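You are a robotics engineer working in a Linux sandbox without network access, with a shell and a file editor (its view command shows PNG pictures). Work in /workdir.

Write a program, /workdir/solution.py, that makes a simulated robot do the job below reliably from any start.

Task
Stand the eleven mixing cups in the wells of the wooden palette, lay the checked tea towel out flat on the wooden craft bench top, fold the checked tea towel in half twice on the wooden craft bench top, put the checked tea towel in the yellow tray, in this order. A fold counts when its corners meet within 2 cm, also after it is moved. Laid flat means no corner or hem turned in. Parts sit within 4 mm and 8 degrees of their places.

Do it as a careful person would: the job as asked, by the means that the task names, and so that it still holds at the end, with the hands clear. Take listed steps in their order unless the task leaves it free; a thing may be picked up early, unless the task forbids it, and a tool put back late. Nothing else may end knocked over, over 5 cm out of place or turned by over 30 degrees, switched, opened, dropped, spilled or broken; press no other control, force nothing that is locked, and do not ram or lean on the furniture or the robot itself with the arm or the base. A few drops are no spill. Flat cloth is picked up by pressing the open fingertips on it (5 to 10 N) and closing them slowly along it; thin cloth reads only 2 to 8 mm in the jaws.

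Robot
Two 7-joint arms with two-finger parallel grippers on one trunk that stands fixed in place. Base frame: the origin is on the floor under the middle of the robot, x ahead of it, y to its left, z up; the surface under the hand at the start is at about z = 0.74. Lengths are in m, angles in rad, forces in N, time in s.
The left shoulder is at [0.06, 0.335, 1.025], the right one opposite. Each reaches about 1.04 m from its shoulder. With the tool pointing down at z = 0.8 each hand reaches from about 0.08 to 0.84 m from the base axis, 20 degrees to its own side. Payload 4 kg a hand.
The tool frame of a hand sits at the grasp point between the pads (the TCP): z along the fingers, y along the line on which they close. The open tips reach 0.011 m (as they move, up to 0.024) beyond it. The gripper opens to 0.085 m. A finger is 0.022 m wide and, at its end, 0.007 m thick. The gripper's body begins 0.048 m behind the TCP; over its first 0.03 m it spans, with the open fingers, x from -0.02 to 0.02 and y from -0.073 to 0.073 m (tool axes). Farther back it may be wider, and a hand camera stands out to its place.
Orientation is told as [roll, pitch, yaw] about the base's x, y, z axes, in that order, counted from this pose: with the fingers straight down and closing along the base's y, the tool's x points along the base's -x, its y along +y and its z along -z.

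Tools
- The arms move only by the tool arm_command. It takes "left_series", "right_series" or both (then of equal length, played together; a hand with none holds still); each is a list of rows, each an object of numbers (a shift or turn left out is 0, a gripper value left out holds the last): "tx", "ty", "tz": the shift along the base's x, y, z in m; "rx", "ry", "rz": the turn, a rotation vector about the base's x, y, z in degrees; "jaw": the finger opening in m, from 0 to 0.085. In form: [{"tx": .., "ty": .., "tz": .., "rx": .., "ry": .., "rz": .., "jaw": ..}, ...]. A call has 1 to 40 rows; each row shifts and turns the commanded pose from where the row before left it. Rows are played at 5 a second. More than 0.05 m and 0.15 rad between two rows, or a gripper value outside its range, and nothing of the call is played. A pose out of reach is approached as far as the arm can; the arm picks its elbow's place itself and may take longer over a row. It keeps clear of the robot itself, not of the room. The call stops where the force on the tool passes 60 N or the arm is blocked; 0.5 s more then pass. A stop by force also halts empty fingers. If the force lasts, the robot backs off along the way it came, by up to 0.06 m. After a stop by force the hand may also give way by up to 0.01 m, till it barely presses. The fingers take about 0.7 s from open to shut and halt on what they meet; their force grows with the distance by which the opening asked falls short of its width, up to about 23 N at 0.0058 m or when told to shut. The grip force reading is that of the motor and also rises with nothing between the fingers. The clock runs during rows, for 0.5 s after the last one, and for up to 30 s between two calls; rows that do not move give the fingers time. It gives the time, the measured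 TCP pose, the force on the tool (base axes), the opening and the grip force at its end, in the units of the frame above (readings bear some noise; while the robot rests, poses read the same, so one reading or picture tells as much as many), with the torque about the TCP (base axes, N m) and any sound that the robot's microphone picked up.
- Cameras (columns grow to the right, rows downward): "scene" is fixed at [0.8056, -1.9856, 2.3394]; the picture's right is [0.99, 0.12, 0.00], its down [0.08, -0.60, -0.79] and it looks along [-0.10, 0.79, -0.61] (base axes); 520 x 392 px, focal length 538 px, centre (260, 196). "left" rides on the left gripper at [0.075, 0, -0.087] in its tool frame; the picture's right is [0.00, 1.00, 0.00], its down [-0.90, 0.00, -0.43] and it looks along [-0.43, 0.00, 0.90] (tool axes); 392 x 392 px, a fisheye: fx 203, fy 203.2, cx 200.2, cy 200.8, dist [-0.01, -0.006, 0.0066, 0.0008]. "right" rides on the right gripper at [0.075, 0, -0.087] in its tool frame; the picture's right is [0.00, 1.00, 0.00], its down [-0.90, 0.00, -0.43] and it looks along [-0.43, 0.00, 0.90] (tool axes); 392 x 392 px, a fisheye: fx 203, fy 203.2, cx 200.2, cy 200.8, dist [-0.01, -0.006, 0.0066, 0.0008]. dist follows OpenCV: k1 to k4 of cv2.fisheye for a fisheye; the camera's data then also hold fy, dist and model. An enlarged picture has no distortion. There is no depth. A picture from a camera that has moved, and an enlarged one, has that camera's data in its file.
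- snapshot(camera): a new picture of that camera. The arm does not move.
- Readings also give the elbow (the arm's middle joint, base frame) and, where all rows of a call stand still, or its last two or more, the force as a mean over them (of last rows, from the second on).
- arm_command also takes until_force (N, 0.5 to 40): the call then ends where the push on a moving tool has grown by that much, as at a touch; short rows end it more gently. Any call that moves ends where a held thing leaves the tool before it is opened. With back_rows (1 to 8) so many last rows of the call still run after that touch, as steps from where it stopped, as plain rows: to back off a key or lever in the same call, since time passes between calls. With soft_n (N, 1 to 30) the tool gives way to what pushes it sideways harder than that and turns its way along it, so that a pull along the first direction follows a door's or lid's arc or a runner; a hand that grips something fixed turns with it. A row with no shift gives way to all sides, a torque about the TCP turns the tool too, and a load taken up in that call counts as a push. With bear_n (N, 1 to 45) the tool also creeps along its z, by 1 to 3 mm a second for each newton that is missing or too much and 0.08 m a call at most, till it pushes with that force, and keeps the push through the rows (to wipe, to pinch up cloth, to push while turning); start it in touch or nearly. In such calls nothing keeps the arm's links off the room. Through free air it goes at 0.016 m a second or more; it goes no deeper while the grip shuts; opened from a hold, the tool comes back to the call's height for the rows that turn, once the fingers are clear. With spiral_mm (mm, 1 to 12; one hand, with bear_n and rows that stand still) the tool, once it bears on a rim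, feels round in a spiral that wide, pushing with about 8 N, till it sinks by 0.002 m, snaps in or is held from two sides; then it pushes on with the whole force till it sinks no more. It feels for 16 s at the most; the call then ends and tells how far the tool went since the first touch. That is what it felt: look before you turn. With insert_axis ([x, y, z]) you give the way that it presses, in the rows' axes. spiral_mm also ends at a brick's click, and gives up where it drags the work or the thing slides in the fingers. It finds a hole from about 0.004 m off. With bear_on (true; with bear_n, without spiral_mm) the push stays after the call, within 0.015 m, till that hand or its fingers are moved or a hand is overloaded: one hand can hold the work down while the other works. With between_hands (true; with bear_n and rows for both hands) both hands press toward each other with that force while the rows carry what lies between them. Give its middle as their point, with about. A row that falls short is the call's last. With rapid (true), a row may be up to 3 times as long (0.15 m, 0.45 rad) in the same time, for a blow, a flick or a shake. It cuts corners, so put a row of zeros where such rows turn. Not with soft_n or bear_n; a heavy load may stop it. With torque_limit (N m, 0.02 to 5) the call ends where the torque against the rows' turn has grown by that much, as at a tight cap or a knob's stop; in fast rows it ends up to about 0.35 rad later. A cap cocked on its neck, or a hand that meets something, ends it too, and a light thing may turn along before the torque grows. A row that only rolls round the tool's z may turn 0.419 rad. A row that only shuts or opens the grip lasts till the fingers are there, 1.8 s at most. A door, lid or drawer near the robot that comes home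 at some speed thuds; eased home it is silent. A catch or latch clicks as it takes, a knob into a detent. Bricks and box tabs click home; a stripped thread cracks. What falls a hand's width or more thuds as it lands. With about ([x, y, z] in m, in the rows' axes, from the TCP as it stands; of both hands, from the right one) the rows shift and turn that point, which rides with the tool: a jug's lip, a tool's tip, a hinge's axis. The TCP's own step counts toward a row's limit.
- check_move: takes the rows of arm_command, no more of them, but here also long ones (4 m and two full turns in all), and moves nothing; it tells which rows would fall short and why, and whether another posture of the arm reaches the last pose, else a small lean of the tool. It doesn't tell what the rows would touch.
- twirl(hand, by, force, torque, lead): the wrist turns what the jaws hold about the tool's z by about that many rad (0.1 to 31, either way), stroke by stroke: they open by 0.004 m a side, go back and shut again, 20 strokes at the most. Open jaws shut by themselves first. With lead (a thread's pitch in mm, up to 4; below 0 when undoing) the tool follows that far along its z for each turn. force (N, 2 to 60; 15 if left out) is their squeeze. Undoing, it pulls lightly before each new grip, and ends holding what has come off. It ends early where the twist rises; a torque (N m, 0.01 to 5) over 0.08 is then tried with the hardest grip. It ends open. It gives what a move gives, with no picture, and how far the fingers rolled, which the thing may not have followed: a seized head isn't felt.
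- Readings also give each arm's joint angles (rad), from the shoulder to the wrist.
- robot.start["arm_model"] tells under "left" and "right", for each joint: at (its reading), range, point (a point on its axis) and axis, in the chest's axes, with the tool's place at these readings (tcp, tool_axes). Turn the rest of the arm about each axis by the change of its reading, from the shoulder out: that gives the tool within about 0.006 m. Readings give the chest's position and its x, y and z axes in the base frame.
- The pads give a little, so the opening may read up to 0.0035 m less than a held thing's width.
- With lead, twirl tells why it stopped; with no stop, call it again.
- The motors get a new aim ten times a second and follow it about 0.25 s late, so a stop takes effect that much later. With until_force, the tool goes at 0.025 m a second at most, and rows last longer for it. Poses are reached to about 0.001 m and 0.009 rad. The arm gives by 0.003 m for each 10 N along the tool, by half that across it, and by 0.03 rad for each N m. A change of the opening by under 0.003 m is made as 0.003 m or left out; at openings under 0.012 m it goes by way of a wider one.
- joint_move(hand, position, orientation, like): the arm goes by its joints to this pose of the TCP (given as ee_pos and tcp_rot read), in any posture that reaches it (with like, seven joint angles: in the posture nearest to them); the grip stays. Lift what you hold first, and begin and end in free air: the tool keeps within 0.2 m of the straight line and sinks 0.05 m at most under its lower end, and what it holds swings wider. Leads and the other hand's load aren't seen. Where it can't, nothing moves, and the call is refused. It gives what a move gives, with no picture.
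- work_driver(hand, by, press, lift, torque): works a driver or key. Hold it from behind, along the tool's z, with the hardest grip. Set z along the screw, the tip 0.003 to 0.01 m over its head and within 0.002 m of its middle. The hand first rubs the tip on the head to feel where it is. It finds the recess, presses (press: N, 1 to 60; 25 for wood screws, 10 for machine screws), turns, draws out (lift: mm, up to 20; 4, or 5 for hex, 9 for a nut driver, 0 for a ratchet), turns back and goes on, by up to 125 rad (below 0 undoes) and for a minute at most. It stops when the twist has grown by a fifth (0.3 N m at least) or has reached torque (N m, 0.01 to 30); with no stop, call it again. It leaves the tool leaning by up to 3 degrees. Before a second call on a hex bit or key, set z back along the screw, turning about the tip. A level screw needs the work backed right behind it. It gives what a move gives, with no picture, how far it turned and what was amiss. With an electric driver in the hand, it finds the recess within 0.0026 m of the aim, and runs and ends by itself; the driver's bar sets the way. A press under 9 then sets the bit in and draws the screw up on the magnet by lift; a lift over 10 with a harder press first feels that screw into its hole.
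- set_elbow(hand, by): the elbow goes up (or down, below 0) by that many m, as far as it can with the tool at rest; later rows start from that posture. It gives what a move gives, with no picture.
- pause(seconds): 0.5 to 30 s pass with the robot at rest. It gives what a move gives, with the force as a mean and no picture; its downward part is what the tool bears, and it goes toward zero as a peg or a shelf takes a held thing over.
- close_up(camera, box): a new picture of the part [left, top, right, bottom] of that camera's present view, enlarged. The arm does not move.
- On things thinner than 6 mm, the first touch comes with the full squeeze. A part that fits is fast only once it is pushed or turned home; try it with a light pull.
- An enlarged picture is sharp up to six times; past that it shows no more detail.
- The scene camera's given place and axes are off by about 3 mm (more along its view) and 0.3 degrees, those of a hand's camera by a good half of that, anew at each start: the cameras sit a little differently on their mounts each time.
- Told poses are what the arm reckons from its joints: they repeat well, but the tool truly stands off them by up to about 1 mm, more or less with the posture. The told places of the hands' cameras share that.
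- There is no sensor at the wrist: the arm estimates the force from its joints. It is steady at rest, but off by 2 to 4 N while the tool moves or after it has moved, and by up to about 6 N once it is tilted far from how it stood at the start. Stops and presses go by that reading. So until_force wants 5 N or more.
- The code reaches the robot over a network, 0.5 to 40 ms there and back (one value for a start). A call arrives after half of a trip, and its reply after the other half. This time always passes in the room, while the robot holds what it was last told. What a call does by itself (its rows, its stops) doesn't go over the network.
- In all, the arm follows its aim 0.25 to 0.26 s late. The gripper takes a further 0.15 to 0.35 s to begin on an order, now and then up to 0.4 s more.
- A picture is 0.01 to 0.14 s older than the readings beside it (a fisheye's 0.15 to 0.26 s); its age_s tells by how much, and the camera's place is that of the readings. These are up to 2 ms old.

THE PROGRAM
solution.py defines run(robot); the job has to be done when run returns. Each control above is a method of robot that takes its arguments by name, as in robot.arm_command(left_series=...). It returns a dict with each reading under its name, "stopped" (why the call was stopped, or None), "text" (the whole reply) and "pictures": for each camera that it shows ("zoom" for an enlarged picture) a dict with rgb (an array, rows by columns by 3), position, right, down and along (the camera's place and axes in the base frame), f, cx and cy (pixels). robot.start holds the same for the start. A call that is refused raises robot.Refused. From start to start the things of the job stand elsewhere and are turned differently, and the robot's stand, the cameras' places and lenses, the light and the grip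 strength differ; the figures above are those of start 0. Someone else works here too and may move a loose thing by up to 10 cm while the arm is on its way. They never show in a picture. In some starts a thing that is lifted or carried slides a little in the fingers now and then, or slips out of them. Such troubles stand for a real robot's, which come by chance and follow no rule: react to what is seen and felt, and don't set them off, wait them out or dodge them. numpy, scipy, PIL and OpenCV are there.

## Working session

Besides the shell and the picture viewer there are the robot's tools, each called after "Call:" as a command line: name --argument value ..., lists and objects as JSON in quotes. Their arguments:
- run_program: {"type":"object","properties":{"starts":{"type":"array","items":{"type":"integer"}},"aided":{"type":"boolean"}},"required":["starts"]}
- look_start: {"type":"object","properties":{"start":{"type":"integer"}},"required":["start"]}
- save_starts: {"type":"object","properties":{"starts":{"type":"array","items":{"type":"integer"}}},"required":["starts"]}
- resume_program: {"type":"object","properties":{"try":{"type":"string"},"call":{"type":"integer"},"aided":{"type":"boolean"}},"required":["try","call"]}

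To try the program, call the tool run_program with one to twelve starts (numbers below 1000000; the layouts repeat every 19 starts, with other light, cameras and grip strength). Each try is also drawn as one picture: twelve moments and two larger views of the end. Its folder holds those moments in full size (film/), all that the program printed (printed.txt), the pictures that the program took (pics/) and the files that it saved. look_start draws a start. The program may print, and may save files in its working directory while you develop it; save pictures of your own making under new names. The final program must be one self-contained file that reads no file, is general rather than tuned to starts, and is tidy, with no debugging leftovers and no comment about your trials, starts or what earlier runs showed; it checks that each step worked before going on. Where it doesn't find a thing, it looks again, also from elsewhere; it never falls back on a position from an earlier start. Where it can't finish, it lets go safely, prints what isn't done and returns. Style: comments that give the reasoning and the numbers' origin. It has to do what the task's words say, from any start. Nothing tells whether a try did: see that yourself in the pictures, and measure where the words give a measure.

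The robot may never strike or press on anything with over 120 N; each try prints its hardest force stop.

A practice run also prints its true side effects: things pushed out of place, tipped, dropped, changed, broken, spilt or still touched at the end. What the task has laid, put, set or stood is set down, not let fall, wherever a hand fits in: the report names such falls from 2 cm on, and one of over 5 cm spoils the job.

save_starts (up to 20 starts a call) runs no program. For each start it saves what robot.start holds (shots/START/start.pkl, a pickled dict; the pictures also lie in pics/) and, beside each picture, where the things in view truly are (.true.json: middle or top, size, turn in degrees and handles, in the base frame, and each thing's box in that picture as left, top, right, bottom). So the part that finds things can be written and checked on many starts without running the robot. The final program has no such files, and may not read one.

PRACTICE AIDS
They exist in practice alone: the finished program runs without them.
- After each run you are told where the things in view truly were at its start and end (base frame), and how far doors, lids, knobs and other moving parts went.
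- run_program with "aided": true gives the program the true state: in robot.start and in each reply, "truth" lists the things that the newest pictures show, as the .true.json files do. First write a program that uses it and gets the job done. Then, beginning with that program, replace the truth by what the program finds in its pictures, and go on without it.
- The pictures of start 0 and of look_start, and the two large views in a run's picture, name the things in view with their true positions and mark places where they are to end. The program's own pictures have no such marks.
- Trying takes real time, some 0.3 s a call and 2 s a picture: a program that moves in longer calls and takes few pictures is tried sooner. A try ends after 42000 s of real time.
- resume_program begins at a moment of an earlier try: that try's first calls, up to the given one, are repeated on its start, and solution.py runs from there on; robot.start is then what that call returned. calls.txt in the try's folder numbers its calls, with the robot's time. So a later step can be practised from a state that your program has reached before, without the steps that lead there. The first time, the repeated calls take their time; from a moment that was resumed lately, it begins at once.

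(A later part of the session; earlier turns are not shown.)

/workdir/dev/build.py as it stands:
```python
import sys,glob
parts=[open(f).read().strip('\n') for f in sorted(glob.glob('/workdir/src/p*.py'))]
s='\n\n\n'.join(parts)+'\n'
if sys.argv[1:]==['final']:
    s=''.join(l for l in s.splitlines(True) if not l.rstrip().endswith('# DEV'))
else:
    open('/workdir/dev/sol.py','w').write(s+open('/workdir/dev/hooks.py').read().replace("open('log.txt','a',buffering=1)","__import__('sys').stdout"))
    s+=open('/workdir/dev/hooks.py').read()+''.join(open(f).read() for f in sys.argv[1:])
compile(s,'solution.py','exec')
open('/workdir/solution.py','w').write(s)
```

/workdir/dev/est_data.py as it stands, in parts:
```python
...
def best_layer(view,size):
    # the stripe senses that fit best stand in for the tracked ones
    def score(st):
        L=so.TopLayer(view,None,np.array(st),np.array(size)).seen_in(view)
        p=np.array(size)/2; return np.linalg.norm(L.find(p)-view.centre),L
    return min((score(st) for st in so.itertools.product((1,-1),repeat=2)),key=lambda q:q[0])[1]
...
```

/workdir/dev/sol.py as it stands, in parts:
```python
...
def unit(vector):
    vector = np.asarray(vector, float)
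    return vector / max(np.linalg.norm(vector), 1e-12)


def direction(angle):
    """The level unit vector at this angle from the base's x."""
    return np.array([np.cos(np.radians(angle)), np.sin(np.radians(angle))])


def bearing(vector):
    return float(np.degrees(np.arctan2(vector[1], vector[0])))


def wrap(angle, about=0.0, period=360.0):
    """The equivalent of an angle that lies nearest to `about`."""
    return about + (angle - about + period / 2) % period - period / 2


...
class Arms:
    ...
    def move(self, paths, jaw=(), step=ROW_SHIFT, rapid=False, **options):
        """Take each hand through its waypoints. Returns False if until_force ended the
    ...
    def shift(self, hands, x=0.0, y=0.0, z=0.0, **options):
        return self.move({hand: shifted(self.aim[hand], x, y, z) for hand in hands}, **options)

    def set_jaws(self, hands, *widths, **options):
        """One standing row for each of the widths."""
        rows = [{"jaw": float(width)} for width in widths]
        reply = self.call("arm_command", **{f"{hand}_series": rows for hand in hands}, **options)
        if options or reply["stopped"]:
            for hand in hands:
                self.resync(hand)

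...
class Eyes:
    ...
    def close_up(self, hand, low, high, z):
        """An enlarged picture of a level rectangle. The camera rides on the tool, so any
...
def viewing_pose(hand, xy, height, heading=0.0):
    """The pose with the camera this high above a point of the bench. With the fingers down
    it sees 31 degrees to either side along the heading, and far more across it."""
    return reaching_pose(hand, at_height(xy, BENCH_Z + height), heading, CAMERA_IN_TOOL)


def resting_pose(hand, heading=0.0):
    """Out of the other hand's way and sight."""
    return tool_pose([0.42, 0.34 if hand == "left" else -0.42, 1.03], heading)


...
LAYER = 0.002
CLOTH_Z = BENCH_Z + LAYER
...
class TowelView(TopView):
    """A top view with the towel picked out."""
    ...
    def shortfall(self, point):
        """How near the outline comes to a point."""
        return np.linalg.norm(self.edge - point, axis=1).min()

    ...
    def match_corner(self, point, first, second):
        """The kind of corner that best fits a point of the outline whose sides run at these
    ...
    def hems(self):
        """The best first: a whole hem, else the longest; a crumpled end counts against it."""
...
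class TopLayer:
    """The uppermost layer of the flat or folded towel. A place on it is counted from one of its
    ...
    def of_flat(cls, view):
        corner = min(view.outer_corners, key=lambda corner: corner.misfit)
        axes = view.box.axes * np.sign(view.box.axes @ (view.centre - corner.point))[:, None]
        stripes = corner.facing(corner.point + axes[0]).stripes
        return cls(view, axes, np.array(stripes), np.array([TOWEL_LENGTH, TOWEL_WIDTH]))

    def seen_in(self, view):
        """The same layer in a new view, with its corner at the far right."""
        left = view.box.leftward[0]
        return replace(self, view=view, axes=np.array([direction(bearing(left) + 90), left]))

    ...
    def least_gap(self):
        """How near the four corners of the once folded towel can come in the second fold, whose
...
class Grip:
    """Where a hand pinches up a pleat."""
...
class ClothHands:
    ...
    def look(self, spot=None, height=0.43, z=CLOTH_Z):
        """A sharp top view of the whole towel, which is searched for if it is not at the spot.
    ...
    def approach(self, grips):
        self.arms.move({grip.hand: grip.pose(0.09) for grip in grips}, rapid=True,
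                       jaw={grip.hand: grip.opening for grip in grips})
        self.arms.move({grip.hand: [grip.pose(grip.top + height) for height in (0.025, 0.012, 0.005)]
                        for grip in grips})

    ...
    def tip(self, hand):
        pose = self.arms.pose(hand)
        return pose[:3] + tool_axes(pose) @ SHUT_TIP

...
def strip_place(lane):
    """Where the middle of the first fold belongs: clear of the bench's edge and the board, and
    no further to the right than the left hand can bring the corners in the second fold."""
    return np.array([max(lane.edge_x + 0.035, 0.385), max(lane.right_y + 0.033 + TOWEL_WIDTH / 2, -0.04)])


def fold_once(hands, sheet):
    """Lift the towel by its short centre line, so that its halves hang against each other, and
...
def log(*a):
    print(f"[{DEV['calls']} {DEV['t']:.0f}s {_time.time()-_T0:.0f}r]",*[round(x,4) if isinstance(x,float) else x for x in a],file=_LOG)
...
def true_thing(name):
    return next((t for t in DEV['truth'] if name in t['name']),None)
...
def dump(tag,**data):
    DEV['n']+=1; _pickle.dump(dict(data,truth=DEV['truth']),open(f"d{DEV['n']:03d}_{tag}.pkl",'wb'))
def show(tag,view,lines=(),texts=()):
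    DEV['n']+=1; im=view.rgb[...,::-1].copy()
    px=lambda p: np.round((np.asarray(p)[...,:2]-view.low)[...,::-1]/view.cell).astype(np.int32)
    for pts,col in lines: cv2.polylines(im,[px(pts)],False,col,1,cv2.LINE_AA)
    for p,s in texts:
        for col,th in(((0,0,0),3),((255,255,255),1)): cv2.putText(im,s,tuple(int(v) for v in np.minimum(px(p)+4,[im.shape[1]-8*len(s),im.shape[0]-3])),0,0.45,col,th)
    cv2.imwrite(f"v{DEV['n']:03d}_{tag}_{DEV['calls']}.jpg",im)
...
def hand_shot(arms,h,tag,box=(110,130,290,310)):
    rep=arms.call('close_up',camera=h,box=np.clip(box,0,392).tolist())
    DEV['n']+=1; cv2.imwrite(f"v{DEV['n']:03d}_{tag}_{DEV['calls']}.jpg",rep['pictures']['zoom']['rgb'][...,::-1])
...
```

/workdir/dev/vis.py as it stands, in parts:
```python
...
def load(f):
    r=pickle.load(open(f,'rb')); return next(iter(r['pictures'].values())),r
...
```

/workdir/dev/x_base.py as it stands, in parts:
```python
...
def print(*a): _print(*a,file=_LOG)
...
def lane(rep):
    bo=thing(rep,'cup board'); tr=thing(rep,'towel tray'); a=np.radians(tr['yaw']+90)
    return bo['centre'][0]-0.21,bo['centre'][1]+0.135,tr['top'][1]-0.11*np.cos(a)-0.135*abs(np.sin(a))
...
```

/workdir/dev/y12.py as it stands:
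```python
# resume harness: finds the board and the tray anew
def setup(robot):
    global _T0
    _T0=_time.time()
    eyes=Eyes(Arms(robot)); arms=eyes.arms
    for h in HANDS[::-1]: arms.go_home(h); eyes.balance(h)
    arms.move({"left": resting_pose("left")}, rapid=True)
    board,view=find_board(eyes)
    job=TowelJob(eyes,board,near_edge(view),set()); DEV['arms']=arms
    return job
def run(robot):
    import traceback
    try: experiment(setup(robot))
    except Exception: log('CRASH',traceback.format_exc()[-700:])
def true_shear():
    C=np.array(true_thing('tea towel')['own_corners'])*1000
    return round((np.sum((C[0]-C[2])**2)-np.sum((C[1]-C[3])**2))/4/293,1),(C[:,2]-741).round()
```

```bash
cd /workdir; cat > dev/e25.py <<'E'
def zs():
    C=np.array(true_thing('tea towel')['own_corners'])*1000
    return (C[:,2]-741).round(),C[:,:2].round().tolist()
def above(hands,corner,tag):
    hand='right'
    hands.arms.move({hand:viewing_pose(hand,corner.point,0.25,90),'left':resting_pose('left',-90)},rapid=True)
    low,high=corner.point-0.11,corner.point+0.11
    P=[hands.eyes.close_up(hand,low,high,CLOTH_Z)]
    dump('tip',pictures=P,low=low,high=high,edge_x=hands.lane.edge_x,corner=(corner.point,corner.hems,corner.stripes))
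    v=TowelView(P,low,high,hands.lane.edge_x); show('tip',v,[([corner.point+0.02*corner.hems[0],corner.point,corner.point+0.02*corner.hems[1]],(0,160,0))])
    a=bearing(corner.hems[0]); c=v.match_corner(corner.point,a,wrap(bearing(corner.hems[1]),a))
    log('#',tag,corner.point,'->',c.point,'misfit %.2f short %.1f'%(c.misfit,1000*v.shortfall(c.point)),zs())
def press(hands,corner,force,rows,travel=0.024):
    arms=hands.arms; hand='right'
    grip=Grip(hand,corner.point+0.032*corner.inward,direction(bearing(corner.inward)+90),np.zeros(2),0.0,travel=-travel*corner.inward)
    hands.approach([grip])
    arms.shift([hand],*grip.travel,step=0.006)
    for n in rows: arms.set_jaws([hand],*[0]*n,bear_n=force)
    log('pressed',force,rows,arms.force(hand),hands.tip(hand))
    hand_shot(arms,hand,'press')
    arms.shift([hand],z=0.08)
def experiment(job):
    hands=job.hands; v=hands.look(); C=v.outer_corners
    for c in C: above(hands,c,'start')
    c=C[1]
    for force,rows,travel in ((6,[4],0.03),(6,[40,40],0.03),(30,[15],0.03)):
        press(hands,c,force,rows,travel); above(hands,c,'after')
E
python3 dev/build.py dev/y12.py dev/e25.py
```

```text
(no output)
```

Call:
resume_program --try "074_start708" --call 548 --aided true

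```text
start 708: the program ran to its end; ended at 837 s after 64 calls; force stops 0; side effects: towel tray was pushed out of place; picture: runs/078_start708/film.png
truly, at the start (base frame, m): mixing cup middle [0.368, -0.331, 0.764], turned -90.0 degrees; mixing cup middle [0.368, -0.397, 0.764], turned -90.0 degrees; mixing cup middle [0.336, -0.478, 0.764], turned -91.0 degrees; mixing cup middle [0.368, -0.529, 0.764], turned -90.0 degrees; mixing cup middle [0.422, -0.309, 0.764], turned -26.0 degrees; mixing cup middle [0.428, -0.379, 0.764], turned -16.0 degrees; mixing cup middle [0.416, -0.549, 0.764], turned 102.0 degrees; mixing cup middle [0.48, -0.331, 0.764], turned -90.0 degrees; mixing cup middle [0.48, -0.397, 0.764], turned -90.0 degrees; mixing cup middle [0.417, -0.488, 0.764], turned 96.0 degrees; mixing cup middle [0.48, -0.529, 0.764], turned -90.0 degrees; checked tea towel middle [0.54, -0.084, 0.758], its own corners [[0.523, -0.113, 0.741], [0.479, 0.004, 0.741], [0.54, 0.028, 0.741], [0.642, -0.193, 0.741]], 28% lying open; wooden craft bench top top [0.695, -0.105, 0.74], turned -90.0 degrees; towel tray top [0.502, 0.22, 0.744], turned -77.0 degrees; cup board middle [0.51, -0.43, 0.748], turned -90.0 degrees; wooden palette middle [0.6, -0.43, 0.758], turned -90.0 degrees
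truly, at the end (base frame, m): mixing cup middle [0.553, -0.404, 0.769], turned -89.0 degrees; mixing cup middle [0.552, -0.352, 0.769], turned -91.0 degrees; mixing cup middle [0.552, -0.456, 0.769], turned -90.0 degrees; mixing cup middle [0.6, -0.481, 0.769], turned -26.0 degrees; mixing cup middle [0.648, -0.352, 0.769], turned -11.0 degrees; mixing cup middle [0.601, -0.378, 0.769], turned 101.0 degrees; mixing cup middle [0.599, -0.43, 0.769], turned 96.0 degrees; mixing cup middle [0.649, -0.404, 0.769], turned -86.0 degrees; checked tea towel middle [0.533, -0.054, 0.742], its own corners [[0.387, -0.255, 0.741], [0.384, 0.135, 0.741], [0.678, 0.148, 0.741], [0.672, -0.242, 0.752]], 96% lying open; wooden craft bench top top [0.695, -0.105, 0.74], turned -90.0 degrees; towel tray top [0.501, 0.357, 0.744], turned -90.0 degrees; wooden palette middle [0.6, -0.43, 0.758], turned -90.0 degrees; cup board middle [0.51, -0.43, 0.748], turned -90.0 degrees; yellow tray middle [0.501, 0.357, 0.752], turned -90.0 degrees; white t-shirt middle [0.825, -0.658, 0.772], its own corners (two of the hem, then the upper outer ends) [[0.82, -0.579, 0.741], [0.829, -0.651, 0.741], [0.726, -0.707, 0.741], [0.901, -0.603, 0.741]], the middle of its top edge [0.802, -0.742, 0.745], 21% lying open; column head middle [0.705, -0.26, 0.468], turned 90.0 degrees
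```

```bash
cd /workdir; cut -c1-220 runs/078_start708/log.txt; ls runs/078_start708; cat dev/pics.py | head -30
```

```text
[3 752s 6r] cast right [0.0674 0.0916]
[6 758s 13r] cast left [0.0871 0.0768]
[10 762s 17r] green board Rectangle(centre=array([ 0.5107, -0.4265]), angle=-0.26773834228515625, size=(0.34468780517578124, 0.264557861328125))
[13 765s 20r] green board Rectangle(centre=array([ 0.51  , -0.4273]), angle=0.0, size=(0.3435000305175781, 0.2655))
[17 770s 26r] yellow tray Rectangle(centre=array([0.5002, 0.357 ]), angle=0.0, size=(0.26549993896484375, 0.21599996948242187))
[24 775s 34r] look [([0.679, 0.147], 0, 0.08), ([0.674, -0.247], 1, 0.09), ([0.384, 0.136], 1, 0.1), ([0.385, -0.257], 2, 0.14)] hems [8.0, 6.0, 8.0, 6.0, 8.0, 6.0, 6.0, 8.0]
[24 775s 34r]   TRUE  [[0.387, -0.255, 0.741], [0.384, 0.135, 0.741], [0.678, 0.148, 0.741], [0.67, -0.242, 0.753]] 0.96 0.753
[27 779s 38r] # start [ 0.3852 -0.2568] -> [ 0.3854 -0.2554] misfit 0.13 short 2.9 (array([ 0.,  0.,  0., 12.]), [[387.0, -255.0], [384.0, 135.0], [678.0, 148.0], [670.0, -242.0]])
[30 782s 42r] # start [ 0.6737 -0.2471] -> [ 0.6731 -0.2455] misfit 0.11 short 4.1 (array([ 0.,  0.,  0., 12.]), [[387.0, -255.0], [384.0, 135.0], [678.0, 148.0], [670.0, -242.0]])
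[33 784s 45r] # start [0.6785 0.1474] -> [0.6781 0.1467] misfit 0.06 short 1.6 (array([ 0.,  0.,  0., 12.]), [[387.0, -255.0], [384.0, 135.0], [678.0, 148.0], [670.0, -242.0]])
[36 787s 49r] # start [0.3842 0.1357] -> [0.3836 0.1351] misfit 0.10 short 2.1 (array([ 0.,  0.,  0., 12.]), [[387.0, -255.0], [384.0, 135.0], [678.0, 148.0], [670.0, -242.0]])
[40 795s 68r] pressed 6 [4] [-1.  -0.1  6.8] [ 0.6734 -0.2451  0.7415]
[45 799s 77r] # after [ 0.6737 -0.2471] -> [ 0.6731 -0.2456] misfit 0.11 short 4.2 (array([ 0.,  0.,  0., 11.]), [[387.0, -255.0], [384.0, 135.0], [678.0, 148.0], [670.0, -242.0]])
[50 820s 153r] pressed 6 [40, 40] [-1.9 -0.3  5.5] [ 0.673  -0.2447  0.7415]
[55 824s 162r] # after [ 0.6737 -0.2471] -> [ 0.6728 -0.2458] misfit 0.11 short 4.2 (array([ 0.,  0.,  0., 11.]), [[387.0, -255.0], [384.0, 135.0], [678.0, 148.0], [670.0, -242.0]])
[59 833s 183r] pressed 30 [15] [-7.9 -2.  30. ] [ 0.6767 -0.245   0.7409]
[64 836s 192r] # after [ 0.6737 -0.2471] -> [ 0.6754 -0.2454] misfit 0.10 short 4.3 (array([ 0.,  0.,  0., 11.]), [[387.0, -255.0], [384.0, 135.0], [678.0, 148.0], [672.0, -242.0]])
calls.txt
d001_towel.pkl
d002_tip.pkl
d004_tip.pkl
d006_tip.pkl
d008_tip.pkl
d011_tip.pkl
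d014_tip.pkl
d017_tip.pkl
film
film.png
log.txt
pics
printed.txt
solution.py
v001_towel_24.jpg
v003_tip_27.jpg
v005_tip_30.jpg
v007_tip_33.jpg
v009_tip_36.jpg
v010_press_41.jpg
v012_tip_45.jpg
v013_press_51.jpg
v015_tip_55.jpg
v016_press_60.jpg
v018_tip_64.jpg
# python3 dev/pics.py RUN scale start:call[-call] ...   -> view/m.jpg
import sys,glob,re,os
run,scale=sys.argv[1:3]; F=[]
for a in sys.argv[3:]:
    s,c=a.split(':'); lo,hi=(list(map(int,c.split('-')))*2)[:2]
    F+=[f for f in sorted(glob.glob(f'/workdir/runs/{run}_start{s}/v*.jpg')) if lo<=int(re.findall(r'_(\d+)\.jpg',f)[0])<=hi]
os.system(f'python3 /workdir/dev/flow.py {scale} '+' '.join(F))
```

```bash
cd /workdir; python3 - <<'E'
import cv2,numpy as np
d='runs/078_start708/'
A=[cv2.resize(cv2.imread(d+f),(392,392),interpolation=cv2.INTER_CUBIC) for f in ('v003_tip_27.jpg','v005_tip_30.jpg','v007_tip_33.jpg','v009_tip_36.jpg','v010_press_41.jpg','v018_tip_64.jpg')]
cv2.imwrite('view/m.jpg',np.vstack([np.hstack(A[:3]),np.hstack(A[3:])]))
E
```

```text
(no output)
```

View /workdir/view/m.jpg

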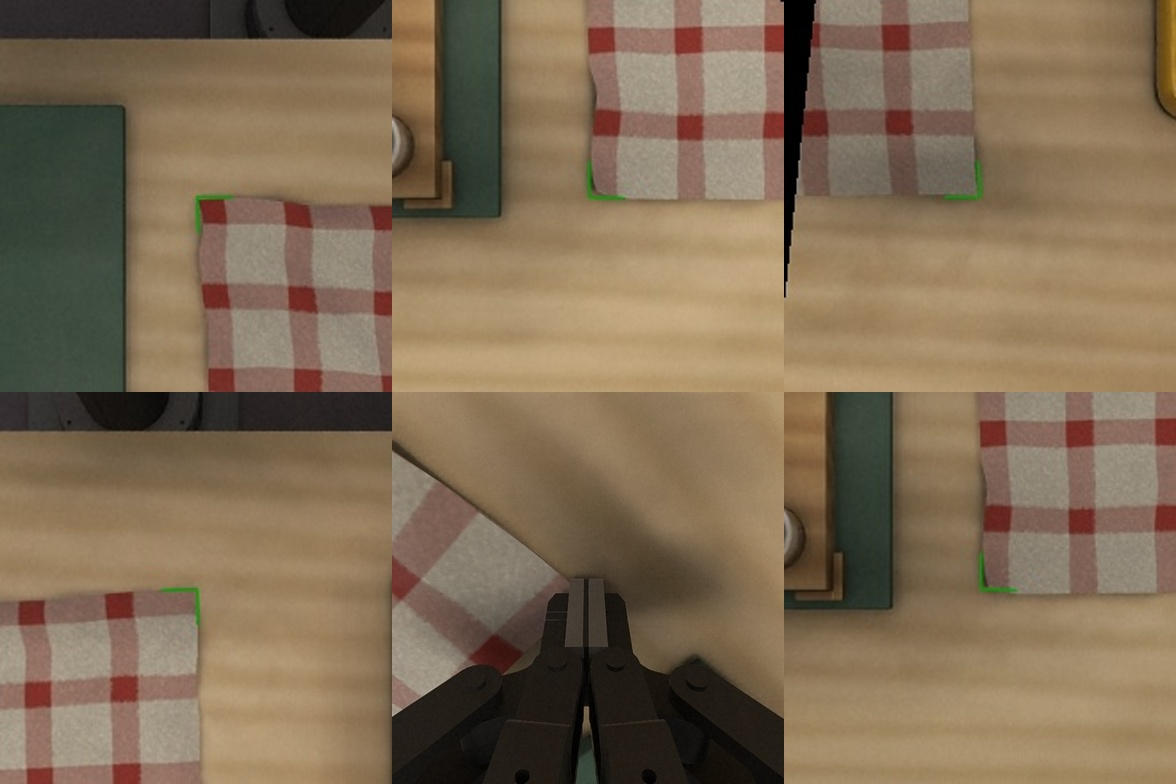

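```bash
cd /workdir; python3 dev/t_over.py 074 | cut -c1-200; cat dev/folds.py
```

```text
703 348 Lx 199 Rx 199  dx near -5 far -5 w near 296 far 297 F [0.9 1.1] [-0.5  1.5] [ 0.4 -1. ]
703 857 Lx 196 Rx 193  dx near 0 far -3 w near 296 far 302 F [-1.7  2.9] [-1.   1.1] [-1.8  0.7]
704 516 Lx 197 Rx 197  dx near 6 far 6 w near 293 far 292 F [0.2 1.8] [-1.2  0.5] [1.3 1.6]
704 694 Lx 200 Rx 200  dx near -1 far -1 w near 296 far 292 F [-0.8 -0.7] [-0.2  1.7] [2.4 0.3]
705 455 Lx 198 Rx 196  dx near -1 far -3 w near 296 far 302 F [-0.9 -0.6] [ 1.9 -0.2] [4.3 3.4]
706 644 Lx 195 Rx 197  dx near 0 far 2 w near 297 far 299 F [-1.   1.3] [ 2.6 -1.3] [1.4 1. ]
706 1015 Lx 198 Rx 195  dx near 3 far 0 w near 296 far 295 F [-3.  -0.7] [ 2.7 -1.5] [ 2.7 -0.1]
707 425 Lx 200 Rx 196  dx near -1 far -5 w near 290 far 291 F [-1.7  1. ] [ 2.  -0.5] [ 0.9 -0.4]
708 363 Lx 198 Rx 200  dx near -5 far -3 w near 294 far 290 F [-10.3   9.5] [-0.7  4.1] [ 1.4 -0.2]
708 747 Lx 200 Rx 200  dx near 0 far -0 w near 293 far 293 F [0.4 1.2] [ 1.2 -0.3] [ 0.7 -1.2]
709 403 Lx 199 Rx 199  dx near -1 far -1 w near 298 far 299 F [-0.4  0.4] [0.2 0.8] [1.4 0.4]
710 491 Lx 199 Rx 200  dx near 3 far 4 w near 299 far 294 F [-2.7  2.6] [0.6 0.6] [ 3.4 -0.3]
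710 623 Lx 194 Rx 202  dx near 0 far 8 w near 296 far 294 F [-7.4  6.9] [0.2 1.2] [1.9 2.4]
710 869 Lx 195 Rx 194  dx near 0 far 0 w near 298 far 304 F [ 1.1 -1.6] [0.5 0. ] [2.9 1.6]
711 369 Lx 200 Rx 197  dx near 0 far -3 w near 295 far 294 F [ 0.9 -1.1] [ 0.5 -0.7] [0.2 0.4]
711 854 Lx 200 Rx 200  dx near 2 far 2 w near 295 far 301 F [-0.7 -0.1] [-0.9  1.1] [0.3 1. ]
712 419 Lx 200 Rx 198  dx near 2 far 0 w near 297 far 300 F [0.4 0.8] [0.8 0.5] [ 3.3 -0.8]
712 627 Lx 199 Rx 200  dx near 1 far 2 w near 295 far 293 F [-0.8  1.6] [-0.1  0. ] [ 0.8 -0.3]
712 1031 Lx 197 Rx 200  dx near -5 far -2 w near 299 far 296 F [0.1 1. ] [0.6 0.2] [ 2.3 -1.1]
713 395 Lx 197 Rx 200  dx near 2 far 5 w near 298 far 302 F [-2.5  1.2] [0.3 0.8] [2.8 1.3]
713 676 Lx 199 Rx 199  dx near 0 far 0 w near 298 far 301 F [ 0.2 -0.5] [1.8 0.3] [ 6.8 -1.9]
713 1099 Lx 199 Rx 201  dx near 1 far 3 w near 298 far 295 F [-0.3  0.9] [-0.1  0.4] [3.8 0.7]
714 411 Lx 196 Rx 199  dx near 1 far 4 w near 295 far 294 F [0.2 0.2] [-1.7  0. ] [-0.2  0.3]

703  348 strip ( -2  -3  1) ( -4  -2  0) grip ( -8  -7 30) ( -5  -9 27) over (-14  35 46) (-11  36 44) end (-12  -5  4) ( -7   4  7) low ( -5   8  0) (-12   2  0) 0.0027, 0.0024] 
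703  857 strip ( -2  -4 11) ( -7  -8  7) grip ( -7  -4 32) ( -6 -13 24) over (-17  34 47) (-12  37 37) end (-22 -20  0) (-12   3  3) low ( -5  12  9) ( -8   1  0) 0.0027, 0.0024] 
704  516 strip (  2   2 11) ( -8   0  0) grip ( -2  -6 31) ( -6  -8 27) over (-10  35 47) (-12  37 43) end ( -6 -12  2) ( -4   5 18) low ( -6   9  2) (-14   5  0) 0.0032, 0.0024] 
704  694 strip ( -2  -8  0) ( -8   2  3) grip ( -6  -9 29) ( -4  -8 28) over (-12  34 42) (-10  36 44) end (-10  -2  7) ( -8  -2  8) low ( -4   8  1) ( -8   6  0) 0.0029, 0.0024] 
705  455 strip ( -6   0  0) ( -1  -9  0) grip (-10  -7 28) ( -5 -12 25) over (-15  36 48) (-10  35 40) end (-13  -3  5) (-13  -5  3) low ( -5  11  0) ( -4   6  1) 0.0024, 0.0024] 
706  644 strip ( -5   2  3) (  2 -14  2) grip ( -8  -7 28) (  2 -20 20) over (-15  36 45) ( -4  35 26) end ( -6   2 10) ( -4  10  9) low (-36  44  0) ( -1   5  0) 0.0029, 0.0024] 
706 1015 strip ( -4   1  2) (  0 -11  3) grip ( -9  -6 30) ( -5 -10 29) over (-15  37 49) (-11  36 43) end ( -9   2 16) (-10   2 14) low (-18  21  0) ( -1   1  6) 0.0029, 0.0024] 
707  425 strip ( -4  -4 11) (-10  -2  0) grip ( -4 -10 28) (-11  -9 27) over (-10  36 42) (-17  37 44) end (-12  -8  3) (-15  -3  8) low (-12  -7  0) ( -7  -8  1) 0.0027, 0.0025] 
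708  363 strip ( -1  -2  4) (-11   0  0) grip ( -7  -5 32) (-11  -9 28) over (-19  30 48) (-23  32 45) end (-52  74 25) (-28  65 21) low (-11   7 12) (-26  -3  0) 0.0029, 0.0023] 
708  747 strip (-17   0  7) (-16 -16  2) grip (-14 -10 27) ( -4 -11 27) over (-20  36 45) (-10  36 42) end (-18  -5 14) (-16 -10 14) low (-28  18  0) ( -2   2  2) 0.0029, 0.0023] 
709  403 strip (-10   2  2) ( -1  -6  1) grip (-19  -4 34) (-12  -9 32) over (-27  35 53) (-19  34 45) end (-19  -5  4) (-15  -6  2) low ( -7  14  0) (  0   9  2) 0.0024, 0.0024] 
710  491 strip (-10  -1  0) (  1  -4  1) grip (-11 -10 27) (  0 -11 27) over (-19  35 44) ( -8  35 41) end (-13  -2 10) (-12  -7  2) low (-14   4  0) ( -2   2  1) 0.0025, 0.0025] 
710  623 strip (  2   0  9) (  0  -2  0) grip (  1  -6 34) (  3 -12 26) over (-10  31 48) ( -6  34 39) end (-14 -14  0) ( -2  12  7) low ( -8  11  0) (-28   1  0) 0.0025, 0.0027] 
710  869 strip ( -4  -2  0) (  2 -16  3) grip ( -8  -8 28) ( -1 -18 22) over (-14  37 46) ( -7  36 33) end (-10   2  7) (-11  -1  3) low (-10  12  0) ( -4   3  1) 0.0027, 0.0025] 
711  369 strip ( -2   0  2) (-12   2  0) grip ( -4  -5 31) (-11  -8 28) over (-10  35 47) (-17  37 45) end ( -9 -10  0) (-12  -2  5) low (-15   8  0) ( -9   4  3) 0.0022, 0.0019] 
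711  854 strip (  0  -2  4) ( -6  -5  3) grip ( -6  -6 33) ( -7 -12 27) over (-14  36 46) (-15  38 40) end (-11  -3  6) ( -9  10 11) low ( -8  16  8) (-18   7  0) 0.0022, 0.0019] 
712  419 strip (-19   3  0) ( -5 -10 13) grip (-14  -8 28) ( -3 -14 24) over (-20  36 47) ( -9  36 38) end (-16   5 12) ( -8   7  3) low (-10  16  0) ( -4   6  2) 0.0027, 0.0023] 
712  627 strip ( -9  -6 15) (-18   2  0) grip ( -7  -6 30) (-17  -5 29) over (-13  36 45) (-23  36 47) end (-12  -8  0) (-17  -2  9) low ( -3  15  0) ( -9  12  0) 0.0027, 0.0023] 
712 1031 strip ( -4  -1 14) (-19 -17  0) grip (-18   0 36) (-10  -7 28) over (-23  35 55) (-15  38 46) end (-22 -18  1) (-13  -1 15) low ( -7  12  0) (-14   6  0) 0.003, 0.0019] [
713  395 strip (-13   0  5) ( -1 -13  0) grip (-12  -9 27) ( -1 -16 22) over (-17  36 44) ( -6  36 31) end (-10   4  3) ( -5   7  3) low (-12  13  0) ( -7   1  1) 0.0028, 0.0024] 
713  676 strip (-11   2  0) ( -1  -9  2) grip (-12  -7 29) ( -5 -13 25) over (-16  36 49) ( -9  36 41) end (-13  -2  6) ( -9  -2  2) low ( -9  13  0) ( -3   4  2) 0.0028, 0.0024] 
713 1099 strip (-11   0  0) ( -1  -3  3) grip (-13  -8 27) ( -5  -9 27) over (-18  38 46) (-10  37 43) end (-12   3 11) (-11  -3  2) low (-13  12  0) ( -6   7  1) 0.0028, 0.0024] 
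714  411 strip (  2  -2  1) ( -2   0  0) grip ( -6  -8 29) ( -8  -7 28) over (-12  36 44) (-14  37 46) end ( -8  -3  0) ( -4   1  3) low ( -4  10  2) ( -8  10  0) 0.0029, 0.0025] 
# table of every fold attempt: true corner offsets after fold 1, fold 2, carry
import sys,glob,re,ast,numpy as np
run=sys.argv[1]; A=[]
for d in sorted(glob.glob(f'/workdir/runs/{run}_start*')):
    L=open(d+'/log.txt').read().replace('array','').splitlines(); C=None; a=None; tags={}
    for l in L:
        m=re.match(r'\[(\d+) (\d+)s (\d+)r\] (.*)',l)
        if not m: continue
        n,t,s=int(m[1]),int(m[2]),m[4]
        q=re.search(r'TRUE (\w*) (\[\[.*\]\])',s)
        if q:
            C=np.array(ast.literal_eval(q[2]))*1000
            if a is not None and q[1]: a.setdefault('T'+q[1],[]).append(C)
            if a is not None and a.get('wait'): a[a.pop('wait')]=C
        if '== fold 1' in s: a=dict(start=d[-3:],dir=d,call=n,t=t,flat=C,f1=s,res=[],notes=[]); A.append(a)
        if a is None: continue
        if 'FLAT' in s or '== unravel' in s or '== by hem' in s or '== smooth' in s: a=None; continue
        if s.startswith('RESULT ['): a['res'].append((n,C,s))
        if 'RESULT est' in s: a.setdefault('est',[]).append(float(s.split()[-1]))
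        if 'strip longer' in s: a['strip']=s
        if s.strip().startswith('corners ['): a['wait']='gripped'; a['op']=s
        if s.strip().startswith('over ['): a['wait']='over'; a['ov']=s
        if 'TROUBLE' in s or '!!' in s: a['notes'].append(s[:60])
        if 'VARIANT depth3' in s: a['depth']=s.split()[-1]
        if s.strip().startswith('ridge') and 'ridge' not in a: a['ridge']=s
def order(C):
    """indices: top-left, low-left, top-right, low-right from the hanging/strip state"""
    i=np.argsort(-C[:,1]); l,r=i[:2],i[2:]
    return l,r
if __name__=='__main__':
  for a in A:
    if not a['res']: print(a['start'],a['call'],'no strip',a['notes'][:1]); continue
    C=a['res'][0][1]; l,r=order(C); H=a['Tcarried'][0]
    # the far one while hanging is on top
    tl,bl=l[np.argsort(-C[l,2]-0.01*H[l,0])]; tr=[k for k in r if abs(k-tl) in(1,3)][0]; br=[k for k in r if k!=tr][0]; a['idx']=tl,bl,tr,br
    f=lambda v:'(%3d %3d %2d)'%tuple(v)
    s=f"{a['start']} {a['call']:4d} {a['f1'][10:14]} hang L{f(H[bl]-H[tl])} R{f(H[br]-H[tr])} | low-top L{f(C[bl]-C[tl])} R{f(C[br]-C[tr])} {a.get('strip','')[8:]}"
    print(s)
    P=[x for x in a['res'] if 'share 0.2' in x[2] or 'share 0.3' in x[2]]
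    if P:
        for tag,k in(('   packet',0),('   tray  ',2)):
            if len(P)>k:
                C=P[k][1]; D=np.linalg.norm(C[:,None]-C,axis=-1).max(); o=C[tr]
                print(f"       {tag} {P[k][0]:4d} gap {D:3.0f} est {a['est'][k]:4.1f}  1st{f(C[bl]-o)} 2nd{f(C[tl]-o)} 4th{f(C[br]-o)}",a.get('depth','') if k else a.get('op','')[9:],a['notes'] if not k and len(a['notes'])>1 else '')
```

```bash
cd /workdir; cat > dev/t_par.py <<'E'
import sys,pickle,glob; sys.path.insert(0,'/workdir/dev'); import numpy as np, sol as so
so.log=lambda *a:None
d='/workdir/runs/078_start708/'
D=pickle.load(open(d+'d001_towel.pkl','rb')); V=so.TowelView(D['pictures'],D['low'],D['high'],D['edge_x'])
def reach(v,c):
    # subpixel: how far the cloth reaches along the outward diagonal
    e=v.edge[np.linalg.norm(v.edge-c.point,axis=1)<0.03]
    return np.sort((e-c.point)@-c.inward)[-3:].mean()
for f in sorted(glob.glob(d+'d*_tip.pkl')):
    T=pickle.load(open(f,'rb')); v=so.TowelView(T['pictures'],T['low'],T['high'],T['edge_x'])
    c=min(V.outer_corners,key=lambda c:np.linalg.norm(c.point-T['corner'][0]))
    tan=lambda w:(w.eye[:2]-c.point)@c.inward/(w.eye[2]-so.CLOTH_Z)
    print(c.point,'%.1f %.1f'%(1000*reach(V,c),1000*reach(v,c)),'tan %.2f %.2f'%(tan(V),tan(v)),'z %.1f'%(1000*(reach(V,c)-reach(v,c))/(tan(V)-tan(v))))
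E
python3 dev/t_par.py
```

```text
[ 0.3852 -0.2568] -3.8 -4.0 tan 0.67 -0.00 z 0.2
[ 0.6737 -0.2471] -1.6 -5.9 tan 0.56 -0.00 z 7.6
[0.6785 0.1474] -2.5 -2.6 tan 0.49 -0.00 z 0.1
[0.3842 0.1357] -2.6 -2.3 tan 0.55 0.01 z -0.5
[ 0.6737 -0.2471] -1.6 -5.7 tan 0.56 -0.00 z 7.2
[ 0.6737 -0.2471] -1.6 -5.9 tan 0.56 -0.00 z 7.5
[ 0.6737 -0.2471] -1.6 -4.5 tan 0.56 -0.00 z 5.1
```

```bash
cd /workdir; cat > dev/t_est2.py <<'E'
import sys,pickle; sys.argv=['x','074']; sys.path.insert(0,'/workdir/dev')
from est_data import *
R=pickle.load(open('/tmp/est_074.pkl','rb'))
AA={f"{a['start']}@{a['call']}":a for a in A}
def relabel(r):
    a=AA[r['name']]; P=np.array(re.findall(r'\[\s*(-?[\d.]+)\s*,\s*(-?[\d.]+)\s*\]',a['ridge']),float)*1000
    left=so.unit(P[0]-P[1]); far=np.array([left[1],-left[0]]); F=r['flatC'][:,:2]-P.mean(0)
    return [int(np.argmax(F@(sf*far+sl*left))) for sf,sl in((-1,1),(1,1),(1,-1),(-1,-1))]
for r in R:
    o=relabel(r); r['flatC']=r['flatC'][o]; r['stripC']=r['stripC'][o]; r['packets']=[(v,C[o]) for v,C in r['packets']]
    r['S']=best_layer(r['strip'],(so.TOWEL_LENGTH/2,so.TOWEL_WIDTH))
    r['P']=[best_layer(v,so.PACKET_SIZE) for v,C in r['packets']]
    for k in ('rgb',):
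        pass
pickle.dump(R,open('/tmp/est2_074.pkl','wb'))
f=lambda v:'('+' '.join('%3d'%round(q) for q in v)+')'
for r in R:
    S=r['stripC']; s=f"{r['name']:9s} z{f(r['flatC'][:,2]-741)} L{f(S[0]-S[1])} R{f(S[3]-S[2])}"
    for v,C in r['packets'][:1]+r['packets'][2:3]:
        s+=f" | {np.linalg.norm(C[:,None]-C,axis=-1).max():2.0f}/{np.linalg.norm(C[:,None,:2]-C[:,:2],axis=-1).max():2.0f} "+''.join(f(C[k]-C[0]) for k in(1,2,3))
    if r['packets']: C=r['packets'][0][1]; s+=' drift'+f(C[2,:2]-S[2,:2])+f(C[3,:2]-S[3,:2])
    print(s)
E
python3 dev/t_est2.py
```

```text
703@348   z(  0   0   1   0) L( -2   1  -1) R( -8  -8  -2) | 15/15 ( -5  -9  -3)(  2   4  -7)( -5  -2  -7) | 18/17 ( -9 -15  -1)(  0  -8  -5)( -2  -7  -7) drift( -2   2)( -1   4)
703@801   z(  0   2   7   1) L( -4 -15  -2) R( -5 -23  -7)
703@857   z(  0   6  11   0) L( -5  -4  -4) R(  0 -15 -12) | 37/36 (-10 -23  -3)(  7   9   6)(  4  -2  -3) drift(  0  -4)( -3   0)
704@516   z(  9   8   1   0) L(-10  -1 -11) R( -8  -2  -2) | 24/21 ( -3 -17 -16)( -3   4 -16)(-10   0 -18) drift( -8   8)( -7   6)
704@694   z(  0   0   0   4) L( -6  10   3) R( -6  -2  -1) | 14/12 ( -2   0  -1)(  5  10  -7)(  1   8  -8) | 16/12 ( -6  -8   6)(  3   0  -5)(  0  -1  -6) drift( -5   9)( -3   9)
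704@1087  z( 10   2   3   7) L(  6 -24  -5) R(-27 -27  -7)
704@1222  z( 12   6  11   0) L(-10 -32  -7) R(-12 -18  -7)
705@455   z(  0   0   1   0) L( -5   9   0) R( -2   4  -2) | 18/18 (  0  -2  -2)(  9   9  -4)(  8  14  -5) | 13/12 ( -7  -5  -1)(  1   1  -4)( -1   5  -6) drift( -5   4)( -4   5)
706@644   z(  1   0   0  14) L( -7  16   1) R(-34  42   0) | 53/52 (  2   8  -1)(  5   3 -10)(-30  42 -10) drift( -3   9)( -4   6)
706@1015  z(  0   1   2  13) L( -4  12  -1) R(-20  19  -8) | 27/26 ( -1   0  -2)(  8  -1 -10)( -9  19 -16) | 13/10 ( -6  -8   1)(  0  -9  -9)( -3  -4 -11) drift( -5   2)( -2   3)
707@425   z(  0  11   1   8) L( -6   2 -11) R( -5   3  -3) | 12/ 9 (  3  -5  -5)(  8  -5  -7)(  3  -4  -8) | 28/28 (  2  -5  -4)(  0 -28  -5)( -5 -27  -6) drift( -3  -2)( -3  -4)
708@363   z(  0   3   5   5) L(-10   2  -4) R(-16  -5 -13) | 85/81 (-24   9   4)( 17 -58  -9)(  2 -68 -21) drift( -9   5)( -8   0)
708@548   z(  0   0   0  12) L( -8  17   5) R(-18  30   0)
708@747   z(  0   0   0  16) L( -1  16   5) R(-24  19   0) | 34/31 (  3  -5   0)( 16   7 -12)(-10  23 -14) drift(  0   4)( -2   1)
709@403   z(  0   0   0   0) L( -9   8   1) R( -7   6  -2) | 24/24 (  4  -1  -2)( 19  14  -2)( 12  19  -4) drift( -1   9)( -1   8)
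710@491   z(  4   0   0   0) L(-11   3  -1) R(-12   2  -1) | 15/13 (  1  -5  -8)( 11   4  -9)( -1   6 -10) drift( -3   4)( -3   4)
710@623   z(  0  10   0   0) L( -2  -2  -9) R(-20  -9   2) | 29/28 (-11 -26  -7)( -5  -1  -7)(-25 -11  -7) drift( -6   5)( -6   4)
710@810   z(  0   3   0   2) L(-17  28  -4) R( -3  19   0)
710@869   z(  0   5   0   3) L( -6  15  -3) R( -4  11  -1) | 13/13 ( -1  -3  -4)(  6   1  -6)(  0  10  -7) | 11/11 ( -2  -2  -4)(  3   1  -5)( -5   8  -6) drift( -4   5)( -6   3)
711@369   z(  1   0   0   0) L(-10   2  -2) R( -7   5  -2) | 19/19 (  3  -8  -5)(  3   6  -2)( -3  10  -5) drift( -8   5)( -7   4)
711@854   z(  0   2   9   7) L( -6  -3  -1) R( -9 -11 -12) | 19/19 ( -2 -13  -5)(  1   6  -3)( -9  -3 -11) | 17/17 (  0 -17  -2)(  0  -4   1)( -3 -10 -10) drift( -5   4)( -6   6)
712@419   z(  7   8   0   0) L(-14  13 -13) R( -5  10  -1) | 17/13 (  8   2  -9)( 12   1 -10)(  6  11 -12) drift( -3   7)( -4   7)
712@627   z(  7   9   0   1) L( -9   8 -15) R( -7  -2   0) | 25/25 (  5  -6  -9)( 14  17  -9)(  8  14  -9) drift( -2  12)( -1  11)
712@1031  z( 12   9   0   5) L(-15 -16 -14) R( -2  -3   0) | 34/34 ( -9 -17 -14)(  6  13 -15)( -1   7 -15) drift( -1   5)( -6   2)
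713@395   z(  0   0   0   0) L(-12  13   5) R( -6  11   0) | 13/13 (  5   3   0)(  3  -3  -2)( -2   9  -3) | 15/15 (  0   2  -2)( -2 -13  -3)(-10  -9  -4) drift( -6   3)( -5   4)
713@676   z(  0   1   0   1) L(-10  11  -2) R( -6   9  -1) | 17/16 (  4   0  -4)( 10   6  -4)(  4  15  -6) |  9/ 7 (  2   0  -3)(  7  -2  -5)(  1   1  -6) drift( -3   5)( -3   5)
713@1099  z(  0   4   0   0) L(-10   3  -3) R( -6   5   0) | 15/15 (  1  -6  -9)(  6   4 -10)( -1   9 -11) | 22/22 ( -8 -20  -4)( -5 -16  -6)(-11 -14  -7) drift( -4   8)( -5   8)
714@411   z(  0   0   8   1) L( -4   2  -1) R( -1   0 -13) | 14/14 ( -4  -4  -3)(  0   9  -1)( -3   9  -3) | 16/16 ( -6 -15  -1)( -2  -8  -4)( -4  -8  -6) drift( -1   9)( -3   9)
```

```bash
cd /workdir; cat > dev/e26.py <<'E'
def experiment(job):
    hands=job.hands; v=hands.look()
    pinch=hands.pinch
    hands.pinch=lambda grips: pinch([replace(g,heading=g.heading+TWIST) for g in grips])
    strip=fold_once(hands,TopLayer.of_flat(v))
    strip=strip.seen_in(hands.look(strip_place(hands.lane)+(0.1,0),0.33,CLOTH_Z+LAYER)); strip.least_gap()
TWIST=-20
E
python3 dev/build.py dev/y12.py dev/e26.py; awk '/\[548 /,/\[565 /' runs/074_start708/log.txt | cut -c1-220
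```

```text
[548 747s 2748r] look [([0.679, 0.149], 0, 0.08), ([0.674, -0.245], 1, 0.09), ([0.385, 0.137], 1, 0.1), ([0.386, -0.254], 2, 0.14)] hems [8.0, 6.0, 8.0, 6.0, 8.0, 6.0, 6.0, 8.0]
[548 747s 2748r]   TRUE  [[0.387, -0.255, 0.741], [0.384, 0.135, 0.741], [0.678, 0.148, 0.741], [0.67, -0.242, 0.753]] 0.96 0.753
[548 747s 2748r] sides 0.98 [0.2886 0.2944 0.3916 0.3941] [0.14, 0.09, 0.08, 0.1]
[548 747s 2748r] FLAT
[548 747s 2748r] sides 0.98 [0.2886 0.2944 0.3916 0.3941] [0.14, 0.09, 0.08, 0.1]
[548 747s 2748r] == fold 1 -90 [-3.  5.]
[549 747s 2749r]   !! check_move  left hand would fall short: row 5, 6 (row 5: the arm would meet the other arm; short by 0.073 m and 0.0 rad; another posture of the arm reaches the last pose)
[550 747s 2749r]   ridge [('left', array([ 0.4313, -0.0584]), 2, 20), ('right', array([ 0.6383, -0.0495]), 2, 0)]
[553 759s 2793r] pinched [('left', array([ 0.4313, -0.0584]), 0.002, array([-0.2,  0.7,  8.2]), 0.7661), ('right', array([ 0.6383, -0.0495]), 0.002, array([-0.3, -0.7,  9.2]), 0.7651)]
[554 761s 2805r]   lifted [0.002, 0.002]
[555 769s 2845r]   tips [array([0.6819, 0.0635, 0.9583]), array([ 0.6823, -0.143 ,  0.9548])] [0.002, 0.002]
[555 769s 2845r]   TRUE carried [[0.677, 0.112, 0.774], [0.691, 0.098, 0.78], [0.685, -0.188, 0.775], [0.668, -0.16, 0.779]] 0.09 0.971
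[556 773s 2870r]   tips [array([0.4016, 0.064 , 0.7621]), array([ 0.4019, -0.1433,  0.7576])] [0.002, 0.002]
[556 773s 2870r]   TRUE carried [[0.563, 0.122, 0.747], [0.571, 0.105, 0.742], [0.582, -0.188, 0.741], [0.564, -0.158, 0.741]] 0.48 0.775
[565 783s 2889r] look [([0.384, -0.186], 1, 0.09), ([0.583, -0.188], 0, 0.1), ([0.388, 0.109], 2, 0.43)] hems [5.5, 6.0, 4.0, 4.0]
```

Call:
resume_program --try "074_start708" --call 548 --aided true

```text
start 708: the program ran to its end; ended at 808 s after 41 calls; force stops 0; side effects: towel tray was pushed out of place; picture: runs/079_start708/film.png
truly, at the start (base frame, m): mixing cup middle [0.368, -0.331, 0.764], turned -90.0 degrees; mixing cup middle [0.368, -0.397, 0.764], turned -90.0 degrees; mixing cup middle [0.336, -0.478, 0.764], turned -91.0 degrees; mixing cup middle [0.368, -0.529, 0.764], turned -90.0 degrees; mixing cup middle [0.422, -0.309, 0.764], turned -26.0 degrees; mixing cup middle [0.428, -0.379, 0.764], turned -16.0 degrees; mixing cup middle [0.416, -0.549, 0.764], turned 102.0 degrees; mixing cup middle [0.48, -0.331, 0.764], turned -90.0 degrees; mixing cup middle [0.48, -0.397, 0.764], turned -90.0 degrees; mixing cup middle [0.417, -0.488, 0.764], turned 96.0 degrees; mixing cup middle [0.48, -0.529, 0.764], turned -90.0 degrees; checked tea towel middle [0.54, -0.084, 0.758], its own corners [[0.523, -0.113, 0.741], [0.479, 0.004, 0.741], [0.54, 0.028, 0.741], [0.642, -0.193, 0.741]], 28% lying open; wooden craft bench top top [0.695, -0.105, 0.74], turned -90.0 degrees; towel tray top [0.502, 0.22, 0.744], turned -77.0 degrees; cup board middle [0.51, -0.43, 0.748], turned -90.0 degrees; wooden palette middle [0.6, -0.43, 0.758], turned -90.0 degrees
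truly, at the end (base frame, m): mixing cup middle [0.553, -0.404, 0.769], turned -89.0 degrees; mixing cup middle [0.554, -0.507, 0.769], turned -90.0 degrees; mixing cup middle [0.552, -0.352, 0.769], turned -91.0 degrees; mixing cup middle [0.552, -0.456, 0.769], turned -90.0 degrees; mixing cup middle [0.6, -0.481, 0.769], turned -26.0 degrees; mixing cup middle [0.601, -0.378, 0.769], turned 101.0 degrees; mixing cup middle [0.649, -0.456, 0.769], turned -90.0 degrees; mixing cup middle [0.648, -0.508, 0.769], turned -90.0 degrees; mixing cup middle [0.599, -0.43, 0.769], turned 96.0 degrees; mixing cup middle [0.649, -0.404, 0.769], turned -86.0 degrees; checked tea towel middle [0.484, -0.037, 0.744], its own corners [[0.573, 0.112, 0.745], [0.582, 0.108, 0.745], [0.582, -0.185, 0.741], [0.56, -0.164, 0.741]], 50% lying open; wooden craft bench top top [0.695, -0.105, 0.74], turned -90.0 degrees; towel tray top [0.501, 0.357, 0.744], turned -90.0 degrees; yellow tray middle [0.501, 0.357, 0.752], turned -90.0 degrees; cup board middle [0.51, -0.43, 0.748], turned -90.0 degrees; wooden palette middle [0.6, -0.43, 0.758], turned -90.0 degrees
```

```bash
cd /workdir; tail -n 14 runs/079_start708/log.txt | cut -c1-220
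```

```text
[24 773s 32r] look [([0.678, 0.147], 0, 0.08), ([0.673, -0.247], 1, 0.09), ([0.384, 0.136], 1, 0.1), ([0.385, -0.256], 2, 0.15)] hems [8.0, 6.0, 8.0, 6.0, 8.0, 6.0, 6.0, 8.0]
[24 773s 32r]   TRUE  [[0.387, -0.255, 0.741], [0.384, 0.135, 0.741], [0.678, 0.148, 0.741], [0.67, -0.242, 0.753]] 0.96 0.753
[24 773s 32r] == fold 1 -90 [-3.  5.]
[25 773s 33r]   !! check_move  left hand would fall short: row 5, 6 (row 5: the arm would meet the other arm; short by 0.073 m and 0.0 rad; another posture of the arm reaches the last pose)
[26 773s 33r]   ridge [('left', array([ 0.4308, -0.06  ]), 2, 20), ('right', array([ 0.6377, -0.0513]), 2, 0)]
[29 784s 68r] pinched [('left', array([ 0.4308, -0.06  ]), 0.002, array([-1.3, -1.4,  9.1]), 0.7673), ('right', array([ 0.6377, -0.0513]), 0.002, array([0.2, 0.7, 8.6]), 0.7655)]
[30 785s 74r]   lifted [0.002, 0.002]
[31 793s 117r]   tips [array([0.6804, 0.0644, 0.9578]), array([ 0.6823, -0.1439,  0.955 ])] [0.002, 0.002]
[31 793s 117r]   TRUE carried [[0.674, 0.109, 0.773], [0.677, 0.101, 0.773], [0.704, -0.183, 0.774], [0.67, -0.163, 0.776]] 0.08 0.968
[32 797s 143r]   tips [array([0.4025, 0.0642, 0.7623]), array([ 0.4019, -0.1435,  0.7582])] [0.002, 0.002]
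[32 797s 143r]   TRUE carried [[0.573, 0.112, 0.745], [0.582, 0.108, 0.745], [0.582, -0.185, 0.741], [0.56, -0.164, 0.741]] 0.47 0.779
[41 807s 159r] look [([0.384, 0.111], 2, 0.09), ([0.582, -0.188], 0, 0.09), ([0.582, 0.108], 1, 0.11), ([0.384, -0.187], 1, 0.11)] hems [6.0, 6.0, 6.0, 4.0, 6.0, 4.0, 4.0, 4.0]
[41 807s 159r]   TRUE  [[0.573, 0.112, 0.745], [0.582, 0.108, 0.745], [0.582, -0.185, 0.741], [0.56, -0.164, 0.741]] 0.5 0.758
[41 807s 160r]   strip longer -0.4 leftward -3.0
```

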